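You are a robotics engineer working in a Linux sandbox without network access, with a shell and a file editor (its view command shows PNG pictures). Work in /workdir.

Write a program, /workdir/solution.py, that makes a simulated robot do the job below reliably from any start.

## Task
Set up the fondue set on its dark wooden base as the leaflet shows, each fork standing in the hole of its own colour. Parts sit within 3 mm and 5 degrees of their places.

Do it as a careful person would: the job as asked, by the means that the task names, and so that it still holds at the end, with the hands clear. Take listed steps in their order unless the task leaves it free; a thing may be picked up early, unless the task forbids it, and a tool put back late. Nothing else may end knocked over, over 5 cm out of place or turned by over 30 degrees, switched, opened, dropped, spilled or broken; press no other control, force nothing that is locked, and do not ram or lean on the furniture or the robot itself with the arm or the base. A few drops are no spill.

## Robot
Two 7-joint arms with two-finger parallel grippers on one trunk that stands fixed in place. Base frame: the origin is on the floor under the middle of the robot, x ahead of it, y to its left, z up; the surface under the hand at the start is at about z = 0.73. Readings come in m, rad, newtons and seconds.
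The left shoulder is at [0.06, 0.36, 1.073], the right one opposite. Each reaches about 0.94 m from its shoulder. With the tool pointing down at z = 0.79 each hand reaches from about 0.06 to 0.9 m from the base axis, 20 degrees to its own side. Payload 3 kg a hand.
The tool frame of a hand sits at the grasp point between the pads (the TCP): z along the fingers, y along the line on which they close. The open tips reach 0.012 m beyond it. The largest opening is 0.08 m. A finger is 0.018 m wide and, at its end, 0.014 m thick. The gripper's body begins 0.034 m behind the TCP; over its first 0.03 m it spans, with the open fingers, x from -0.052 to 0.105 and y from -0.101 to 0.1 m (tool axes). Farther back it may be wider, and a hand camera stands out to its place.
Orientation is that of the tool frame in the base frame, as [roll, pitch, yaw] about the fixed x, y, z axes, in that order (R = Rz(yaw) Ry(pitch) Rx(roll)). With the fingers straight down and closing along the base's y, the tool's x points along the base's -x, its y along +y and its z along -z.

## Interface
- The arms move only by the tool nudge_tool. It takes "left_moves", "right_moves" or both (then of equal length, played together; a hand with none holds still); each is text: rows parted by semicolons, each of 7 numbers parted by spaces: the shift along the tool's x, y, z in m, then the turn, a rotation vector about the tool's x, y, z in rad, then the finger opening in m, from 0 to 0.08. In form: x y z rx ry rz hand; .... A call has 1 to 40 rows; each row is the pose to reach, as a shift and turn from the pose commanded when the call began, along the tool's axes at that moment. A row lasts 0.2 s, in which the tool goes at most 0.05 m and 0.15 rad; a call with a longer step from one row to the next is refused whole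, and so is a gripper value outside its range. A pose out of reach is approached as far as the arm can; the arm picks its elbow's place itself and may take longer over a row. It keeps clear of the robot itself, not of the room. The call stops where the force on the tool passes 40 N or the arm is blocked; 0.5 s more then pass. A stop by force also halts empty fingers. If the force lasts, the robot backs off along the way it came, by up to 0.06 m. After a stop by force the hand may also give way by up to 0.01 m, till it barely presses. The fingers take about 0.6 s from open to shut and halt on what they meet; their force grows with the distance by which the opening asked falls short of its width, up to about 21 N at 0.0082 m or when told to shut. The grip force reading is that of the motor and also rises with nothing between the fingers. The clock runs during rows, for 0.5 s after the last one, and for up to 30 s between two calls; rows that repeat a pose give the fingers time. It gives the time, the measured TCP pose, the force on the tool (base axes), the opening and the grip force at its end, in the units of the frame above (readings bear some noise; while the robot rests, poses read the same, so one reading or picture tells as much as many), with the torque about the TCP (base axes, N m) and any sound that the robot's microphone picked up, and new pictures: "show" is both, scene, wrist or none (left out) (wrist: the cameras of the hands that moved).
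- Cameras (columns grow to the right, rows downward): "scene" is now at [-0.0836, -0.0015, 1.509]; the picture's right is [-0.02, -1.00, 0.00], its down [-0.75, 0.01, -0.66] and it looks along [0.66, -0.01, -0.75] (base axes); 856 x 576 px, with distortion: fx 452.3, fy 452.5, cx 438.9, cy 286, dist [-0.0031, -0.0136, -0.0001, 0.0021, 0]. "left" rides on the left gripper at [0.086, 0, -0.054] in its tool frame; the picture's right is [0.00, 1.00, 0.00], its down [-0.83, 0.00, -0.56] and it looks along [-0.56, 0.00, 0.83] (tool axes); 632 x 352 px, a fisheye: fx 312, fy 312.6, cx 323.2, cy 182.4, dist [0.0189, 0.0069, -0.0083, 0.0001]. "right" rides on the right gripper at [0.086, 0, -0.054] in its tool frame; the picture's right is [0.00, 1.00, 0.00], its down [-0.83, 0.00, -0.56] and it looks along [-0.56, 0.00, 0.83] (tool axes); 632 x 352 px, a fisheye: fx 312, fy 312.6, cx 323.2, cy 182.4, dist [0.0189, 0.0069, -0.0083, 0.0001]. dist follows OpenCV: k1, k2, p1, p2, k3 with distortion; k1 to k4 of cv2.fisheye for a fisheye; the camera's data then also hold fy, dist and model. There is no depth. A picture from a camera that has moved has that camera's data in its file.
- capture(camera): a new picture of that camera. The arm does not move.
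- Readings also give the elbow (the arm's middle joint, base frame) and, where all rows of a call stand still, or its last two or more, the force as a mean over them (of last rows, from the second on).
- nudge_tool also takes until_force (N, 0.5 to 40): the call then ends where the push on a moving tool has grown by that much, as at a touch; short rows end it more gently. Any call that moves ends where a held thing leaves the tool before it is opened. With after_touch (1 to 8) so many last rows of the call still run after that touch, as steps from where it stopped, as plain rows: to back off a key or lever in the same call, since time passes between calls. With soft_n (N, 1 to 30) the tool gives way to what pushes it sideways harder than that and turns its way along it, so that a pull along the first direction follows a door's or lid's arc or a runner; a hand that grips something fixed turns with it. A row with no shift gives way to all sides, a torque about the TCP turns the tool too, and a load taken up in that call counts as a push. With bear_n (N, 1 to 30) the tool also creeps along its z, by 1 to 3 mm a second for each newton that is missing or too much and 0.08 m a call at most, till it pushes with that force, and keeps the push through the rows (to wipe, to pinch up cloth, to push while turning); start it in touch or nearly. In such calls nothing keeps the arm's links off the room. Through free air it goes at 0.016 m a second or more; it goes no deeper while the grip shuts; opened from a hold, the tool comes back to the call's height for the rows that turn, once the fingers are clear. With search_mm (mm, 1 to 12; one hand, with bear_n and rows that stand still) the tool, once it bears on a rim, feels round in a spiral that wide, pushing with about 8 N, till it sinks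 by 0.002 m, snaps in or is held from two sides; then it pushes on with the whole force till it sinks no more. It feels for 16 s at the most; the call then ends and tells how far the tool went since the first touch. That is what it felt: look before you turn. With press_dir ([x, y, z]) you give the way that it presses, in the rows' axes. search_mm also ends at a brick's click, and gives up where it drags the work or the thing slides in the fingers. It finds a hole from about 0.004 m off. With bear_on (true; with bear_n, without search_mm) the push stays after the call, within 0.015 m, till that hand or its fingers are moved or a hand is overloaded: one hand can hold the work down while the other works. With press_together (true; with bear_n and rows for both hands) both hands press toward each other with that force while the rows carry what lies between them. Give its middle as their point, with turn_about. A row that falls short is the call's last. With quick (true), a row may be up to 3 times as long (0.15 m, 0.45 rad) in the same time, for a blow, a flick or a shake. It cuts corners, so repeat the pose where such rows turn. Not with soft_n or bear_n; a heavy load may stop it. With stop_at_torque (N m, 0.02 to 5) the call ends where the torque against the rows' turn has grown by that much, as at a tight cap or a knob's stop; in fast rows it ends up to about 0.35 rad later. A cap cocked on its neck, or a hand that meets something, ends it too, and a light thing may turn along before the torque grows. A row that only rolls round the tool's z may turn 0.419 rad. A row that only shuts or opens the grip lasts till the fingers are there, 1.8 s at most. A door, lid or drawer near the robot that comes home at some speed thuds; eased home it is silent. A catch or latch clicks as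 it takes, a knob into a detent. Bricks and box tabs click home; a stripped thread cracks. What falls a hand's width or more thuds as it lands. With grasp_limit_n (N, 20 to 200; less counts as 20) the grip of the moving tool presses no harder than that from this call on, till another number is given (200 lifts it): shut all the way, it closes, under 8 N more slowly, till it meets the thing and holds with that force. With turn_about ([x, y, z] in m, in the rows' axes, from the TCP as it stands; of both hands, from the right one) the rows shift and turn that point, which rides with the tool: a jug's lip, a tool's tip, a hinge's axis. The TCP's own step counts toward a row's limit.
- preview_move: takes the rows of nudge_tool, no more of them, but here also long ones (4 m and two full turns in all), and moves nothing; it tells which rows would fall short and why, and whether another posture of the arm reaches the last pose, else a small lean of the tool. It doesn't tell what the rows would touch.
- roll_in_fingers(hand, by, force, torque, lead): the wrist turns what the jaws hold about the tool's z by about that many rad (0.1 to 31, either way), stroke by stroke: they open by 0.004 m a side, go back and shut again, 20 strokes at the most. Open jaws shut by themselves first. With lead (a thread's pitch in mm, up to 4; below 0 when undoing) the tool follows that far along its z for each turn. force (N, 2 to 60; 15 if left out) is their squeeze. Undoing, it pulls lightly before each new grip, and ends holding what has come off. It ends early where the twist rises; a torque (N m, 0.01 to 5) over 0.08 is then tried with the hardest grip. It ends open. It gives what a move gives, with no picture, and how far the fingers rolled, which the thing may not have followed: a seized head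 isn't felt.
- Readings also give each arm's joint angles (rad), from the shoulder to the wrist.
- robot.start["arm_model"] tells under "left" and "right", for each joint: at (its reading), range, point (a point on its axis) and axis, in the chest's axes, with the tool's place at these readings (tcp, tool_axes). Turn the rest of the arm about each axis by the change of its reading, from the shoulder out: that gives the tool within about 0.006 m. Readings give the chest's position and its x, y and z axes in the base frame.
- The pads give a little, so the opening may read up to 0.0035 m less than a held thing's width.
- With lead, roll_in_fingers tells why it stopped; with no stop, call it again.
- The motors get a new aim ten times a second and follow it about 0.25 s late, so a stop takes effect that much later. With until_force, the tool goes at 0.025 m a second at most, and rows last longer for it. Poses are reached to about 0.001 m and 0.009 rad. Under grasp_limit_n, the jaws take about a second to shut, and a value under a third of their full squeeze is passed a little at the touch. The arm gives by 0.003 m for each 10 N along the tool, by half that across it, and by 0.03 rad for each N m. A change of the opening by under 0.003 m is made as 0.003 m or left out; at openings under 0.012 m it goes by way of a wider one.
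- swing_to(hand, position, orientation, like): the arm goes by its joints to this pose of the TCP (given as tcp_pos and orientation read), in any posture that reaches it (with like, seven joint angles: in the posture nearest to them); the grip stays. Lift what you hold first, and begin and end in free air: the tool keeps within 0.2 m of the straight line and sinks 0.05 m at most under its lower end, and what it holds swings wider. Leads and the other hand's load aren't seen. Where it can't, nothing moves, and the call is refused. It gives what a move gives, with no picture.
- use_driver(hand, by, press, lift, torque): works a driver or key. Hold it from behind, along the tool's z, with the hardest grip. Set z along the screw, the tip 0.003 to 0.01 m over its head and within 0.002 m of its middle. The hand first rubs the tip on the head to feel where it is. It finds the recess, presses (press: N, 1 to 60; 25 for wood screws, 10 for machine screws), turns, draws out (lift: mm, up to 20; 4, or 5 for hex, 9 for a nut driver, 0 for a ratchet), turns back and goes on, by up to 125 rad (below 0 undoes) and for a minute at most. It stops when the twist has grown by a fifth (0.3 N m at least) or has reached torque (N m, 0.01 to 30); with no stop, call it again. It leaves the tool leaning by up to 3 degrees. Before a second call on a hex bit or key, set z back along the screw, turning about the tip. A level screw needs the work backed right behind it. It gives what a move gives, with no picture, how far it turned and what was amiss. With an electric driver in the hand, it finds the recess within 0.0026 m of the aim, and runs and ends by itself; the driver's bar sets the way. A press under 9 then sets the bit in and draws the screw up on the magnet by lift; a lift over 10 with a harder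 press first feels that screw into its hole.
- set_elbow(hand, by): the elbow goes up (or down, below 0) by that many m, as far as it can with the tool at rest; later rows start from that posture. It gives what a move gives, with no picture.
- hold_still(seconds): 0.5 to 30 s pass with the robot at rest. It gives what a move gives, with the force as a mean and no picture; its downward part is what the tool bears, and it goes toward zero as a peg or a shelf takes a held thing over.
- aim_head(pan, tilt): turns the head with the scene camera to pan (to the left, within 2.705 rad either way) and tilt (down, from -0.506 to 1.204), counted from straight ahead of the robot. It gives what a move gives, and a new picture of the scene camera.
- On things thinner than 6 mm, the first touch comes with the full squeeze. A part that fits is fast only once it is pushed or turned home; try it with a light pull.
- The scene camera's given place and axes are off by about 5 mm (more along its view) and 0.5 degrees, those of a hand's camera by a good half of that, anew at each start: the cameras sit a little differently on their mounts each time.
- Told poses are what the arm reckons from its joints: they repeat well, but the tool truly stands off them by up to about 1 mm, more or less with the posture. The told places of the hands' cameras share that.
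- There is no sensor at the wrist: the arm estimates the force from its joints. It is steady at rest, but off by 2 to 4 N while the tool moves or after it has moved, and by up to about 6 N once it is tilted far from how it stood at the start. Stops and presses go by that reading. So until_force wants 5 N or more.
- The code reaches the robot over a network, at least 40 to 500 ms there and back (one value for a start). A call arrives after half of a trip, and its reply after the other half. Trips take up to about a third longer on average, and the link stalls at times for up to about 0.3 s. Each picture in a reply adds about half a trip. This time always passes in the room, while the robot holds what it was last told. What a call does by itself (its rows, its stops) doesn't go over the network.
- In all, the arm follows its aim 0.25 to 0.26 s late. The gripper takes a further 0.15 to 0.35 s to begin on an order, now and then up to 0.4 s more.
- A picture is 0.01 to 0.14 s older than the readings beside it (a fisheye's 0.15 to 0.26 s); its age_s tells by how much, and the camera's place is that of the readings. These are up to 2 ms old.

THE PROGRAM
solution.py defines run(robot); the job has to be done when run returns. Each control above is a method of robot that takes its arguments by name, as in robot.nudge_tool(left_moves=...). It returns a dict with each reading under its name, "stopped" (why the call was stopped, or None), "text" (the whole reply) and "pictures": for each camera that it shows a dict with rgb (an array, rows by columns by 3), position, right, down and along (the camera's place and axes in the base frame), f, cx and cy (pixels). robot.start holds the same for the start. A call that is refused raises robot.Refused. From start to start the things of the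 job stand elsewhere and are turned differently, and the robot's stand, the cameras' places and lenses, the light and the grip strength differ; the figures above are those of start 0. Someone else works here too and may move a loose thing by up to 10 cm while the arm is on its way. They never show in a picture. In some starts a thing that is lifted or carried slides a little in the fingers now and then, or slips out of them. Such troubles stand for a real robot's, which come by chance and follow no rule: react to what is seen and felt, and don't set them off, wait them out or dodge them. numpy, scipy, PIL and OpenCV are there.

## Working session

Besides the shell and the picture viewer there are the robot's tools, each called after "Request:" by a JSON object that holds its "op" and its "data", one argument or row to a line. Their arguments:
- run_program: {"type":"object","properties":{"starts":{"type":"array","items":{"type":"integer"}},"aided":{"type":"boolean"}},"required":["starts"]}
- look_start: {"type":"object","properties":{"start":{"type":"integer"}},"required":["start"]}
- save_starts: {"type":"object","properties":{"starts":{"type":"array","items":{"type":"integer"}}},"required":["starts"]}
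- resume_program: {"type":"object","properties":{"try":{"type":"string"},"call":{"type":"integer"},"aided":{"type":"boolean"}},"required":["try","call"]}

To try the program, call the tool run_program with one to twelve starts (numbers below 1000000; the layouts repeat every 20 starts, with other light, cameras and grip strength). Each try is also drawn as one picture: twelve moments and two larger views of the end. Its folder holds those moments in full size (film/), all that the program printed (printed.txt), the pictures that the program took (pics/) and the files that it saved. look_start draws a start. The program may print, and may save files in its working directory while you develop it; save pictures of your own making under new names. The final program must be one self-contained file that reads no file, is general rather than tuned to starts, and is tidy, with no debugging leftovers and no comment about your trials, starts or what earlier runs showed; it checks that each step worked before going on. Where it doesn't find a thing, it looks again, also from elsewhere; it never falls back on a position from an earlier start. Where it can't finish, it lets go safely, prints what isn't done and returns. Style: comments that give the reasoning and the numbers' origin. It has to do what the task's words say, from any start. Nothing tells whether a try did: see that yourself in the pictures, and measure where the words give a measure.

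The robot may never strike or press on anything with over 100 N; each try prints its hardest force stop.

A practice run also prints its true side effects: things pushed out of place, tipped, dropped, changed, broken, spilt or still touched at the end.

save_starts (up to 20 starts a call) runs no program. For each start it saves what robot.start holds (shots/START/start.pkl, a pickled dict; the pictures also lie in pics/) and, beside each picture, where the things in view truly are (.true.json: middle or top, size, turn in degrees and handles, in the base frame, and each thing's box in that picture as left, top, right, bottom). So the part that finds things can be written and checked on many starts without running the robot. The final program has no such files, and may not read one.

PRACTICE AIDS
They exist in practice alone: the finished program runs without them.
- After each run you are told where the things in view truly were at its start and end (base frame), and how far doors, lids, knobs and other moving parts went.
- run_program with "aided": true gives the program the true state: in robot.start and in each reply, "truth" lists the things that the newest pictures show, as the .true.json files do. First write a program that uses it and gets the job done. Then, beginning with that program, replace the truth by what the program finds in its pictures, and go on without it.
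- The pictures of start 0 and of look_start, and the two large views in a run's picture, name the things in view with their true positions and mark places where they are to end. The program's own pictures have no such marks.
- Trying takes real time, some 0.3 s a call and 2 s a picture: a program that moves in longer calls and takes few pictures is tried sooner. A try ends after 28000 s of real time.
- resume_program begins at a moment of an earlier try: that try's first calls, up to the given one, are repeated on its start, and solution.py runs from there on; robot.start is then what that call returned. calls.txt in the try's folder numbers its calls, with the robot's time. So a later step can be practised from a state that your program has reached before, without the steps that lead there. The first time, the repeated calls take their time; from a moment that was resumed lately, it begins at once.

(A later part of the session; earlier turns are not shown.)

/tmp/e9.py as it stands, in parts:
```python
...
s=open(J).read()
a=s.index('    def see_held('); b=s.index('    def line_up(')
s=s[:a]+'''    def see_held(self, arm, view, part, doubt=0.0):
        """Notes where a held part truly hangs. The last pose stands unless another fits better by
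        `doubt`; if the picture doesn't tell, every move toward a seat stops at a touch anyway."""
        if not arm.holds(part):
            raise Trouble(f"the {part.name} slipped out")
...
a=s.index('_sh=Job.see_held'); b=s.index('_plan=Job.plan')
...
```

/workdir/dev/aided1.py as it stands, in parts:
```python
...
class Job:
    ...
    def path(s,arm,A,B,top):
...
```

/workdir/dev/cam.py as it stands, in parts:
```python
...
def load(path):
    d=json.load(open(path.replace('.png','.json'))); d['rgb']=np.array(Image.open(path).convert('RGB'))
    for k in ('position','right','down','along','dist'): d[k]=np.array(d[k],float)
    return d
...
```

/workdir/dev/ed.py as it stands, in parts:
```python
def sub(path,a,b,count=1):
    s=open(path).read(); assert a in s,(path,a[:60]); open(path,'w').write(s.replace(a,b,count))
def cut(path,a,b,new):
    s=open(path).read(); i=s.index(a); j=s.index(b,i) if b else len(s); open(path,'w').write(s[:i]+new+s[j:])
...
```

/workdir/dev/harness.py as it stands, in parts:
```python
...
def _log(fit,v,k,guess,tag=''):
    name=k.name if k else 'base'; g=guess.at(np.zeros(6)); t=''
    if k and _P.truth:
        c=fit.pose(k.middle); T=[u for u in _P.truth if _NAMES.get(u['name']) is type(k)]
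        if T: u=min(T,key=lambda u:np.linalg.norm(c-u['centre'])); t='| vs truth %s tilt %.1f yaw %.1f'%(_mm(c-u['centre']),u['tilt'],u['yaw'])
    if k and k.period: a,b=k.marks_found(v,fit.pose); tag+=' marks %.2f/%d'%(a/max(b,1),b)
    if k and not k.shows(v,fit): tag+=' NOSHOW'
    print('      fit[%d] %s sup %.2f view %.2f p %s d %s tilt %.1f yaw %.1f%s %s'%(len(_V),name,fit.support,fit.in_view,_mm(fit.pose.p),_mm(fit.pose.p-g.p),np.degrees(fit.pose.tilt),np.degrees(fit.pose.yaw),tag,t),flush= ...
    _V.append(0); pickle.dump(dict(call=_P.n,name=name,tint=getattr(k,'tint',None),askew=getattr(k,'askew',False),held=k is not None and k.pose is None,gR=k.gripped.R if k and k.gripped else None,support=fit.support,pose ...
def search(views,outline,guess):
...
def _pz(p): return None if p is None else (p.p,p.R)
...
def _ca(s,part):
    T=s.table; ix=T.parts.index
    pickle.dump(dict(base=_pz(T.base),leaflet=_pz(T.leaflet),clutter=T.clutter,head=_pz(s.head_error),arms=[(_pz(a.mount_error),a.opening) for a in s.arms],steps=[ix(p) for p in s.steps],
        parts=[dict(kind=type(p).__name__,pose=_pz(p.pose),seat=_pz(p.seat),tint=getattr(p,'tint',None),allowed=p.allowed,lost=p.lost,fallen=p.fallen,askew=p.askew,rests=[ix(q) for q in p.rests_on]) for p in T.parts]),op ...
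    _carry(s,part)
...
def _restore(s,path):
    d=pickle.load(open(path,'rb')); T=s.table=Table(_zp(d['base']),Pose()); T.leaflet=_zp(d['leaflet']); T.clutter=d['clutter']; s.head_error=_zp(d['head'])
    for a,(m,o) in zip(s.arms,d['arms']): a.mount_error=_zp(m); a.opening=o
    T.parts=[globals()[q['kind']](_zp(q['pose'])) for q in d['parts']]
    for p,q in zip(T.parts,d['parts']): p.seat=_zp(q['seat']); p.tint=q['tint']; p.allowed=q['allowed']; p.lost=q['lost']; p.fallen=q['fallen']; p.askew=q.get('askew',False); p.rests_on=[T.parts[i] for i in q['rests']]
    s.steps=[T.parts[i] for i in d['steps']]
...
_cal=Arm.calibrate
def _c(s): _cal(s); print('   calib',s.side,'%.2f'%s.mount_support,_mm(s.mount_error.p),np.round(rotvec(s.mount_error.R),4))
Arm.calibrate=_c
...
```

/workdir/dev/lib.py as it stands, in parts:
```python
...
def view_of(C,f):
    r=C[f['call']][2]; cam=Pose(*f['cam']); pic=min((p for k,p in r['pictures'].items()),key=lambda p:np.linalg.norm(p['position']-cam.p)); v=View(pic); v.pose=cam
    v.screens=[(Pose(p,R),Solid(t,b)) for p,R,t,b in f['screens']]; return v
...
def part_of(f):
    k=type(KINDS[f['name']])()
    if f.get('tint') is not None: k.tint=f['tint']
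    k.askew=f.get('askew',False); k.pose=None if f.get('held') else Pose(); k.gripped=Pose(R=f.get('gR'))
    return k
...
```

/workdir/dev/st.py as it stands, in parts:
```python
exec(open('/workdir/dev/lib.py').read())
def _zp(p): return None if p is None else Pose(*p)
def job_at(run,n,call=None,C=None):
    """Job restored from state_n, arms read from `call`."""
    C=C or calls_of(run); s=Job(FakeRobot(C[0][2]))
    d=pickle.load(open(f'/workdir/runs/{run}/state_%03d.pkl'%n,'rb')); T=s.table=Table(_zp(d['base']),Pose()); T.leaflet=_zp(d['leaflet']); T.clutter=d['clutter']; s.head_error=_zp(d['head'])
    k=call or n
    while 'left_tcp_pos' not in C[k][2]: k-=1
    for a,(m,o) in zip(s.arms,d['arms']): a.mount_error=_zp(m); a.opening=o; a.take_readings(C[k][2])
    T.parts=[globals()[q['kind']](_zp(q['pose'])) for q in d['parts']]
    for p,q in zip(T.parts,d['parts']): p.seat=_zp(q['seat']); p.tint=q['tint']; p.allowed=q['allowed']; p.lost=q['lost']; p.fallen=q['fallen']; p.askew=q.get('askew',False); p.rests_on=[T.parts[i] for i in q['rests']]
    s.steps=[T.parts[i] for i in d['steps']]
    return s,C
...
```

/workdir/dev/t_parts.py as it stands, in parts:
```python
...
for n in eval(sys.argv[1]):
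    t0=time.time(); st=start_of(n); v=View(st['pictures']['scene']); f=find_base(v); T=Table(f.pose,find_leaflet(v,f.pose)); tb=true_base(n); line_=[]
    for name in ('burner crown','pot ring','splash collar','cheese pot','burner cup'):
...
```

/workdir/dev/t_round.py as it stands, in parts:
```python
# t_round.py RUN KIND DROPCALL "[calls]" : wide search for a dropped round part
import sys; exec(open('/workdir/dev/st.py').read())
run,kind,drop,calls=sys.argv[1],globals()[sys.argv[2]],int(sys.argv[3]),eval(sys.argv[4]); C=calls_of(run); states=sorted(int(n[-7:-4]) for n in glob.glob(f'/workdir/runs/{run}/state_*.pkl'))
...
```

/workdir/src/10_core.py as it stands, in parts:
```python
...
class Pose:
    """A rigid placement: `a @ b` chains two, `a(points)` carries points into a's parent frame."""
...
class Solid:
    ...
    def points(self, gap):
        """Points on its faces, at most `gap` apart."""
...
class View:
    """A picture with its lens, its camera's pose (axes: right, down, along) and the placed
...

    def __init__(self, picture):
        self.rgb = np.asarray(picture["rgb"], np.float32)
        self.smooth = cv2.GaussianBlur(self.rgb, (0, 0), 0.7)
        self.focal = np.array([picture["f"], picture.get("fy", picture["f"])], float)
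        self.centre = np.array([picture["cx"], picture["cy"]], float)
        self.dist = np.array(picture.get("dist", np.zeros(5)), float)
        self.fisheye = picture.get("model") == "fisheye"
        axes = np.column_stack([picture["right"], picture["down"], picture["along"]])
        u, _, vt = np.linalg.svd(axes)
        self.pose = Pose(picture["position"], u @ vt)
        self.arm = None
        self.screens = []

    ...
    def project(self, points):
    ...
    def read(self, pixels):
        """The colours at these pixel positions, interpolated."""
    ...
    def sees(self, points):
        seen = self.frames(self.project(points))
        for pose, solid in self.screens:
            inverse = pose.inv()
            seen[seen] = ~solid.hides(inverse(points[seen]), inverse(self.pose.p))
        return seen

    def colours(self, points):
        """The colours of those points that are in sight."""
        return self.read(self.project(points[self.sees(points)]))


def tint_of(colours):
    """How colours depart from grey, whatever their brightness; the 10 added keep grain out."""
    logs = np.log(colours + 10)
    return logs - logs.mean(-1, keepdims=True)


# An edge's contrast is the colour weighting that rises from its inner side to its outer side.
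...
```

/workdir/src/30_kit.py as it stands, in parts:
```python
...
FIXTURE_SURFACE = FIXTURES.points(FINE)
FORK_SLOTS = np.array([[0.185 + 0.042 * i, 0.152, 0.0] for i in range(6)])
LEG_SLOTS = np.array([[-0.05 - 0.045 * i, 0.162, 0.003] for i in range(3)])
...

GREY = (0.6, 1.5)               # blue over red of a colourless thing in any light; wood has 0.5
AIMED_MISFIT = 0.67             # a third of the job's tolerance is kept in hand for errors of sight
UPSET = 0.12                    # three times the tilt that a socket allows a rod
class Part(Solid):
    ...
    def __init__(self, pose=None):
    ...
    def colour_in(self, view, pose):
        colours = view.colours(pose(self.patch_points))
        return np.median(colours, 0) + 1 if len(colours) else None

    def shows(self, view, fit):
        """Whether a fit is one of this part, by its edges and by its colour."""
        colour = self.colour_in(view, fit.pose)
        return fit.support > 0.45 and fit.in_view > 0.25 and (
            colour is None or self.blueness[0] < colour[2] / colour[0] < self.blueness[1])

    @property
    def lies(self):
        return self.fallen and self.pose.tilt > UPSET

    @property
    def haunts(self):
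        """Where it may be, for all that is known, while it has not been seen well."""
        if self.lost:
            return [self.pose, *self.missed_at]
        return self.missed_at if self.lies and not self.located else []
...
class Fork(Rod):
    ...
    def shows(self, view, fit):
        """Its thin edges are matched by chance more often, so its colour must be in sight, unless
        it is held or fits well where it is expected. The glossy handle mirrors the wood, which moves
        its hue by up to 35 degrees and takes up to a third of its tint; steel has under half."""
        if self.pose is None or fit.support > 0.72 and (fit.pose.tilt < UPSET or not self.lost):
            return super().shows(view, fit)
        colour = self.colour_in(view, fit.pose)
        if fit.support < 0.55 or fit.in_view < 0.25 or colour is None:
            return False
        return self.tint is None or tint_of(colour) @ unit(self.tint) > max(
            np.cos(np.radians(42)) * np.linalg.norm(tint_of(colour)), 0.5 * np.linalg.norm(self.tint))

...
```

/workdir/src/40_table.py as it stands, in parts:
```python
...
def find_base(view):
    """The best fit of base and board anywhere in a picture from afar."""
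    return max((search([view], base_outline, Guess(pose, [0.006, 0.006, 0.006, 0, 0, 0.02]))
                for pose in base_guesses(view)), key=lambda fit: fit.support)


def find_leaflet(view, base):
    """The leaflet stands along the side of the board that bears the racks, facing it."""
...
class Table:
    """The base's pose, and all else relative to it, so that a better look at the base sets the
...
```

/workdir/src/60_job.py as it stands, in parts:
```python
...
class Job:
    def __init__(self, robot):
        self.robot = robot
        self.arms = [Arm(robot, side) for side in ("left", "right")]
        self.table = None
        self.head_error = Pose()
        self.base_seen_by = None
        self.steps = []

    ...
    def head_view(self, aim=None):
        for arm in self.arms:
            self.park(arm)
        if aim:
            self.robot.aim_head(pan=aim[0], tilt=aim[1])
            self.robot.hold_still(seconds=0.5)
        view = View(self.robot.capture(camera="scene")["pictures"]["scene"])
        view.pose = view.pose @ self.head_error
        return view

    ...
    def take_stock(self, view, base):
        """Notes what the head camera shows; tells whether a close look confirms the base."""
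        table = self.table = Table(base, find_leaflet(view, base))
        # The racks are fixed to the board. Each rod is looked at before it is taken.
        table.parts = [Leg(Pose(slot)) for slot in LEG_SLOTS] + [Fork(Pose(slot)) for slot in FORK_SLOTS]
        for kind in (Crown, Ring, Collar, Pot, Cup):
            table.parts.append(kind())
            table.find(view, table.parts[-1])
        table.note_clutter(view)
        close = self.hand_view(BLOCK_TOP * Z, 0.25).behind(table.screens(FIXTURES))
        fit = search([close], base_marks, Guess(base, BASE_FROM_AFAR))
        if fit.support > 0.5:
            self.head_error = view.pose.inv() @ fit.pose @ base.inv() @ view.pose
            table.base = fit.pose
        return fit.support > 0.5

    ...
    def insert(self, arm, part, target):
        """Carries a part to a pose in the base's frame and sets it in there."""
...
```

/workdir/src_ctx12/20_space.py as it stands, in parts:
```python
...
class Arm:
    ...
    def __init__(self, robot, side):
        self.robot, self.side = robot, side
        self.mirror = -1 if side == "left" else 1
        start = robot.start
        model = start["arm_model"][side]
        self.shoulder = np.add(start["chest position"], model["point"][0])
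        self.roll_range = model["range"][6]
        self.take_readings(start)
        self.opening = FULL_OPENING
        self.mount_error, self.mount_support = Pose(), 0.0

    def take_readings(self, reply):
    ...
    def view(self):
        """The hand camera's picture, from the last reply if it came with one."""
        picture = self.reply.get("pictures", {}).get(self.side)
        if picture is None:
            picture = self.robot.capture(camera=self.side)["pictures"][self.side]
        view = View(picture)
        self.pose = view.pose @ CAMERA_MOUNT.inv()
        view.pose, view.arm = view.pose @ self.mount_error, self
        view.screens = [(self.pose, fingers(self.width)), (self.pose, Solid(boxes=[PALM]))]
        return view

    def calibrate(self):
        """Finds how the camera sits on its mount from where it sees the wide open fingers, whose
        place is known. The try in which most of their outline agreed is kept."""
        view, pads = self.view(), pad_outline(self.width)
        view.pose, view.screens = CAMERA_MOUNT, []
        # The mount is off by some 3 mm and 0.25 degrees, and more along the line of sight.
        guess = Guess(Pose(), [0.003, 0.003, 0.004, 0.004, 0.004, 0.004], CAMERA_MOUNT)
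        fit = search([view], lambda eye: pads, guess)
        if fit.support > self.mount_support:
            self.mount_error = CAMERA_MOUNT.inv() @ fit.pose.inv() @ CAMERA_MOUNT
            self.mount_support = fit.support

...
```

```bash
cd /workdir; cat > /tmp/t.py <<'EOF'
import pickle,numpy as np
rows=pickle.load(open('/tmp/wb.pkl','rb'))
print('shank max',np.percentile([r.max() for _,_,r,_ in rows],[0,50,90,100]),np.percentile([r.min() for _,_,r,_ in rows],[0,50]))
B=np.array([np.median(D['board'],0)/r[-1] for _,_,r,D in rows if 'board' in D]); B/=B[:,:1]; print(np.percentile(B,[0,50,100],axis=0).round(3))
EOF
python /tmp/t.py; cat > /tmp/e1.py <<'EOF'
import sys; sys.path.insert(0,'dev')
from ed import *
sub(C,"    def __init__(self, picture):\n","    def __init__(self, picture, cast=1):\n")
sub(C,"cv2.GaussianBlur(self.rgb, (0, 0), 0.7)\n","cv2.GaussianBlur(self.rgb, (0, 0), 0.7) / np.float32(cast)\n")
sub(C,"""        return self.read(self.project(points[self.sees(points)]))
""","""        return self.read(self.project(points[self.sees(points)]))

    def balance(self, points, colour):
        \"\"\"Takes out the cast of camera and light, by points of known colour, and gives it.\"\"\"
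        cast = (np.median(self.read(self.project(points)), 0) + 1) / colour
        cast /= cast.mean()
        self.smooth = self.smooth / np.float32(cast)
        return cast
""")
sub(S,"self.mount_error, self.mount_support = Pose(), 0.0\n","self.mount_error, self.mount_support, self.cast = Pose(), 0.0, np.ones(3)\n")
sub(S,"view = View(picture)\n","view = View(picture, self.cast)\n")
sub(S,"""        \"\"\"Finds how the camera sits on its mount from where it sees the wide open fingers, whose
        place is known. The try in which most of their outline agreed is kept.\"\"\"
""","""        \"\"\"Finds how the camera sits on its mount from where it sees the wide open fingers, whose
        place is known; the try in which most of their outline agreed is kept. Their white shanks
        tell its colour cast.\"\"\"
""")
sub(S,"""        # The mount is off by some 3 mm""","""        shanks = [(0.01, side * (self.width / 2 + y), z) for side in (1, -1)
                  for y, z in np.linspace((0.011, -0.016), (0.019, -0.027), 6)]
        self.cast = self.cast * view.balance(shanks, np.ones(3))
        # The mount is off by some 3 mm""")
sub(J,"        self.head_error = Pose()\n","        self.head_error, self.head_cast = Pose(), np.ones(3)\n")
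sub(J,"""["pictures"]["scene"])
""","""["pictures"]["scene"], self.head_cast)
""")
sub(J,"""        table = self.table = Table(base, find_leaflet(view, base))
""","""        self.head_cast = self.head_cast * view.balance(base(BARE_BOARD), BOARD_COLOUR)
        table = self.table = Table(base, find_leaflet(view, base))
""")
sub(K,"FORK_SLOTS = ","BARE_BOARD, BOARD_COLOUR = np.linspace((-0.2, 0.11, 0), (0.41, 0.11, 0), 60), (1.0, 0.87, 0.67)\nFORK_SLOTS = ")
sub(K,"GREY = (0.6, 1.5)               # blue over red of a colourless thing in any light; wood has 0.5","GREY = (0.57, 1.5)              # blue over red of a colourless thing, even if it mirrors the wood")
cut(K,"    def shows(self, view, fit):\n        \"\"\"Whether a fit is one","    @property\n    def lies","""    def shows(self, view, fit):
        \"\"\"Whether a fit is one of this part: by its edges and, unless it is held or fits well
        where it is expected, by its colour.\"\"\"
        held = self.pose is None and not self.lost
        expected = not self.lost or self.sockets and fit.pose.tilt < UPSET
        return fit.support > 0.45 and fit.in_view > 0.25 and bool(
            held or expected and fit.support > 0.72 or self.has_colour(self.colour_in(view, fit.pose), fit))

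    def has_colour(self, colour, fit):
        return colour is None or self.blueness[0] < colour[2] / colour[0] < self.blueness[1]

""")
cut(K,"    def shows(self, view, fit):\n        \"\"\"Its thin","        return self.tint is None or tint_of","""    def has_colour(self, colour, fit):
        \"\"\"Its thin edges are matched by chance more often, so more of them and its colour must be
        in sight. The glossy handle mirrors the wood, which moves its hue by up to 35 degrees and
        takes up to a third of its tint; steel has under half.\"\"\"
        if fit.support < 0.55 or colour is None:
            return False
""")
sub('/workdir/dev/harness.py',"print('   calib',s.side,","print('   calib',s.side,np.round(s.cast,2),")
sub('/workdir/dev/harness.py',"head=_pz(s.head_error),","head=_pz(s.head_error),casts=[s.head_cast]+[a.cast for a in s.arms],")
sub('/workdir/dev/harness.py',"    for a,(m,o) in zip(s.arms,d['arms']): a.mount","    s.head_cast,s.arms[0].cast,s.arms[1].cast=d.get('casts',np.ones((3,3)))\n    for a,(m,o) in zip(s.arms,d['arms']): a.mount")
sub('/workdir/dev/harness.py',"cam=(v.pose.p,v.pose.R),","cam=(v.pose.p,v.pose.R),lost=bool(k and k.lost),cast=v.arm.cast if v.arm else _J.head_cast,")
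sub('/workdir/dev/lib.py',"v=View(pic); v.pose=cam","v=View(pic,f.get('cast',1)); v.pose=cam")
sub('/workdir/dev/lib.py',"k.askew=f.get('askew',False);","k.askew=f.get('askew',False); k.lost=f.get('lost',False);")
sub('/workdir/dev/st.py',"    k=call or n\n","    k=call or n; s.head_cast,s.arms[0].cast,s.arms[1].cast=d.get('casts',np.ones((3,3)))\n")
sub('/workdir/dev/t_parts.py',"f=find_base(v); T=","f=find_base(v); print(v.balance(f.pose(BARE_BOARD),BOARD_COLOUR).round(2),end=' '); T=")
EOF
python /tmp/e1.py; grep -n "def has_colour" -A10 src/30_kit.py | tail -12;  (timeout 500 python dev/t_parts.py "range(20,30)" > /tmp/p1.txt 2>&1 &) ; timeout 500 python dev/t_parts.py "range(30,40)" > /tmp/p2.txt 2>&1; sleep 5; cat /tmp/p1.txt /tmp/p2.txt | cut -c1-200
```

```text
shank max [103.06903839 136.91744995 172.70340576 196.78884888] [ 74.48949432 117.25645447]
[[1.    0.816 0.599]
 [1.    0.861 0.668]
 [1.    0.954 0.748]]
--
398:    def has_colour(self, colour, fit):
399-        """Its thin edges are matched by chance more often, so more of them and its colour must be
400-        in sight. The glossy handle mirrors the wood, which moves its hue by up to 35 degrees and
401-        takes up to a third of its tint; steel has under half."""
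402-        if fit.support < 0.55 or colour is None:
403-            return False
404-        return self.tint is None or tint_of(colour) @ unit(self.tint) > max(
405-            np.cos(np.radians(42)) * np.linalg.norm(tint_of(colour)), 0.5 * np.linalg.norm(self.tint))
406-
407-    def can_grip(self, p, R, askew):
408-        """Across both tines, which keeps it from turning; if it may be askew, by their flat, as
[1.01 1.02 0.96] 20 [-200.  328.] crown 1/1/1 b0.34 | ring 2/0/-1 b0.97 | collar 1/0/-0 b0.94 | pot 4/1/0 b0.84 | cup 6/-11/0 b0.90 17.8s 0.20s
[0.99 1.01 1.  ] 21 [-198.  329.] crown 1/1/-1 b0.35 | ring 3/0/-1 b0.93 | collar 1/0/0 b0.92 | pot 3/2/-69 b0.82 | cup 7/-8/-0 b0.88 18.3s 0.08s
[0.94 0.98 1.08] 22 [-214.  331.] crown 6/-13/-1 b0.43 | ring 1/0/-1 b0.94 | collar 1/0/0 b0.87 | pot 5/1/-1 b0.81 | cup 4/2/0 b0.89 18.3s 0.17s
[1.03 1.   0.97] 23 [-262.  335.] crown 2/1/-1 b0.40 | ring 2/0/-1 b0.96 | collar 2/1/-0 b0.93 | pot 3/1/-1 b0.82 | cup 3/2/0 b0.90 15.8s 0.10s
[1.07 1.   0.94] 24 [-201.  326.] crown MISSING | ring 1/0/0 b0.97 | collar 2/2/0 b0.98 | pot 1/0/0 b0.86 | cup 3/5/-0 b0.93 15.5s 0.15s
[1.03 1.01 0.97] 25 [-198.  328.] crown 1/0/-1 b0.33 | ring 2/1/-1 b0.95 | collar 2/0/-0 b0.91 | pot 5/1/-2 b0.83 | cup 2/3/0 b0.88 16.2s 0.32s
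[1.01 1.   0.99] 26 [-201.  327.] crown 1/1/0 b0.33 | ring 2/1/-1 b0.94 | collar 2/1/-0 b0.91 | pot 5/1/1 b0.81 | cup 2/3/0 b0.87 15.6s 0.05s
[1.06 1.01 0.93] 27 [-199.  327.] crown 1/0/1 b0.39 | ring 1/1/0 b0.90 | collar 1/1/0 b0.89 | pot 4/2/31 b0.85 | cup 7/-9/-0 b0.87 17.7s 0.10s
[0.98 1.   1.01] 28 [-199.  328.] crown 4/-18/2 b0.30 | ring 2/1/-1 b0.81 | collar 1/1/-0 b0.91 | pot 3/1/-1 b0.78 | cup 13/1/0 b0.82 20.1s 0.23s
[1.01 1.02 0.97] 29 [-197.  329.] crown 1/2/-0 b0.43 | ring 3/0/-1 b0.94 | collar 2/1/0 b0.92 | pot 4/1/-2 b0.77 | cup 8/-6/-0 b0.85 17.6s 0.37s
[1.03 1.01 0.97] 30 [-198.  327.] crown 1/2/1 b0.39 | ring 581/10/-57 b0.75 | collar 2/0/0 b0.88 | pot 3/2/68 b0.80 | cup 6/-9/0 b0.87 18.4s 0.07s
[0.9  1.02 1.08] 31 [-197.  327.] crown 1/1/-1 b0.35 | ring 1/1/-1 b0.92 | collar 1/1/-0 b0.94 | pot 6/3/-19 b0.79 | cup 6/-12/-0 b0.89 18.2s 0.06s
[1.05 1.01 0.94] 32 [-226.  332.] crown 6/-16/3 b0.48 | ring 2/0/-1 b0.89 | collar 1/1/-0 b0.93 | pot 4/1/1 b0.81 | cup 4/1/-0 b0.90 17.7s 0.69s
[0.99 0.99 1.01] 33 [-200.  328.] crown 6/-9/1 b0.62 | ring 1/0/0 b0.95 | collar 2/1/0 b0.90 | pot 4/1/-2 b0.80 | cup 2/2/0 b0.86 15.4s 0.07s
[1. 1. 1.] 34 [-198.  328.] crown 12/0/-1 b0.39 | ring 2/0/-1 b0.93 | collar 1/0/0 b0.92 | pot 1/1/1 b0.79 | cup 3/4/-0 b0.88 17.3s 0.08s
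[0.95 0.98 1.06] 35 [-200.  328.] crown 1/1/-1 b0.37 | ring 2/0/-1 b0.92 | collar 1/1/-0 b0.83 | pot 9/-2/-4 b0.79 | cup 9/-7/-0 b0.87 16.7s 0.11s
[1.02 0.98 1.  ] 36 [-202.  328.] crown 2/2/-1 b0.39 | ring 2/0/-1 b0.95 | collar 3/0/0 b0.90 | pot 4/0/-22 b0.85 | cup 7/-9/-0 b0.90 16.6s 0.15s
[0.98 1.   1.02] 37 [-201.  325.] crown 5/-11/0 b0.31 | ring 2/1/-0 b0.90 | collar 2/2/-0 b0.88 | pot 3/0/0 b0.75 | cup 1/1/0 b0.76 18.6s 0.10s
[1.01 1.01 0.97] 38 [-202.  328.] crown 3/1/-1 b0.45 | ring 3/1/-1 b0.90 | collar 1/1/0 b0.92 | pot 3/2/3 b0.78 | cup 7/-13/0 b0.84 19.4s 0.17s
[1.04 0.98 0.99] 39 [-198.  330.] crown 1/1/-2 b0.37 | ring 3/1/-1 b0.97 | collar 2/1/-0 b0.97 | pot 4/0/-1 b0.84 | cup 1/4/0 b0.92 17.4s 0.05s
```

```bash
cd /workdir; sed -i 's/(1.0, 0.87, 0.67)/(1.0, 0.86, 0.67)/' src/30_kit.py; dev/build.sh; for r in 026_start211 026_start220 026_start225 026_start228; do echo $r; grep -n "left the tool\|slid too far" runs/$r/log.txt | grep -v "^[0-9]*:   #" | cut -c1-90; done; du -sh runs; df -h . | tail -1
```

```text
2600 solution.py
026_start211
154:leg: stopped in row 4 (right hand): the held thing left the tool; the commanded pose i
360:fork: stopped in row 13 (right hand): the held thing left the tool; the commanded pose
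441:fork: stopped in row 14 (left hand): the held thing left the tool; the commanded pose 
470:fork: stopped in row 11 (left hand): the held thing left the tool; the commanded pose 
026_start220
351:fork: stopped in row 4 (left hand): the held thing left the tool; the commanded pose i
388:fork: stopped in row 11 (left hand): the held thing left the tool; the commanded pose 
026_start225
161:leg: stopped in row 4 (right hand): the held thing left the tool; the commanded pose i
026_start228
247:leg: the leg has slid too far in the fingers to be carried
438:fork: stopped in row 10 (right hand): the held thing left the tool; the commanded pose
3.5G	runs
/dev/vda        252G  5.3G   76G   7% /
```

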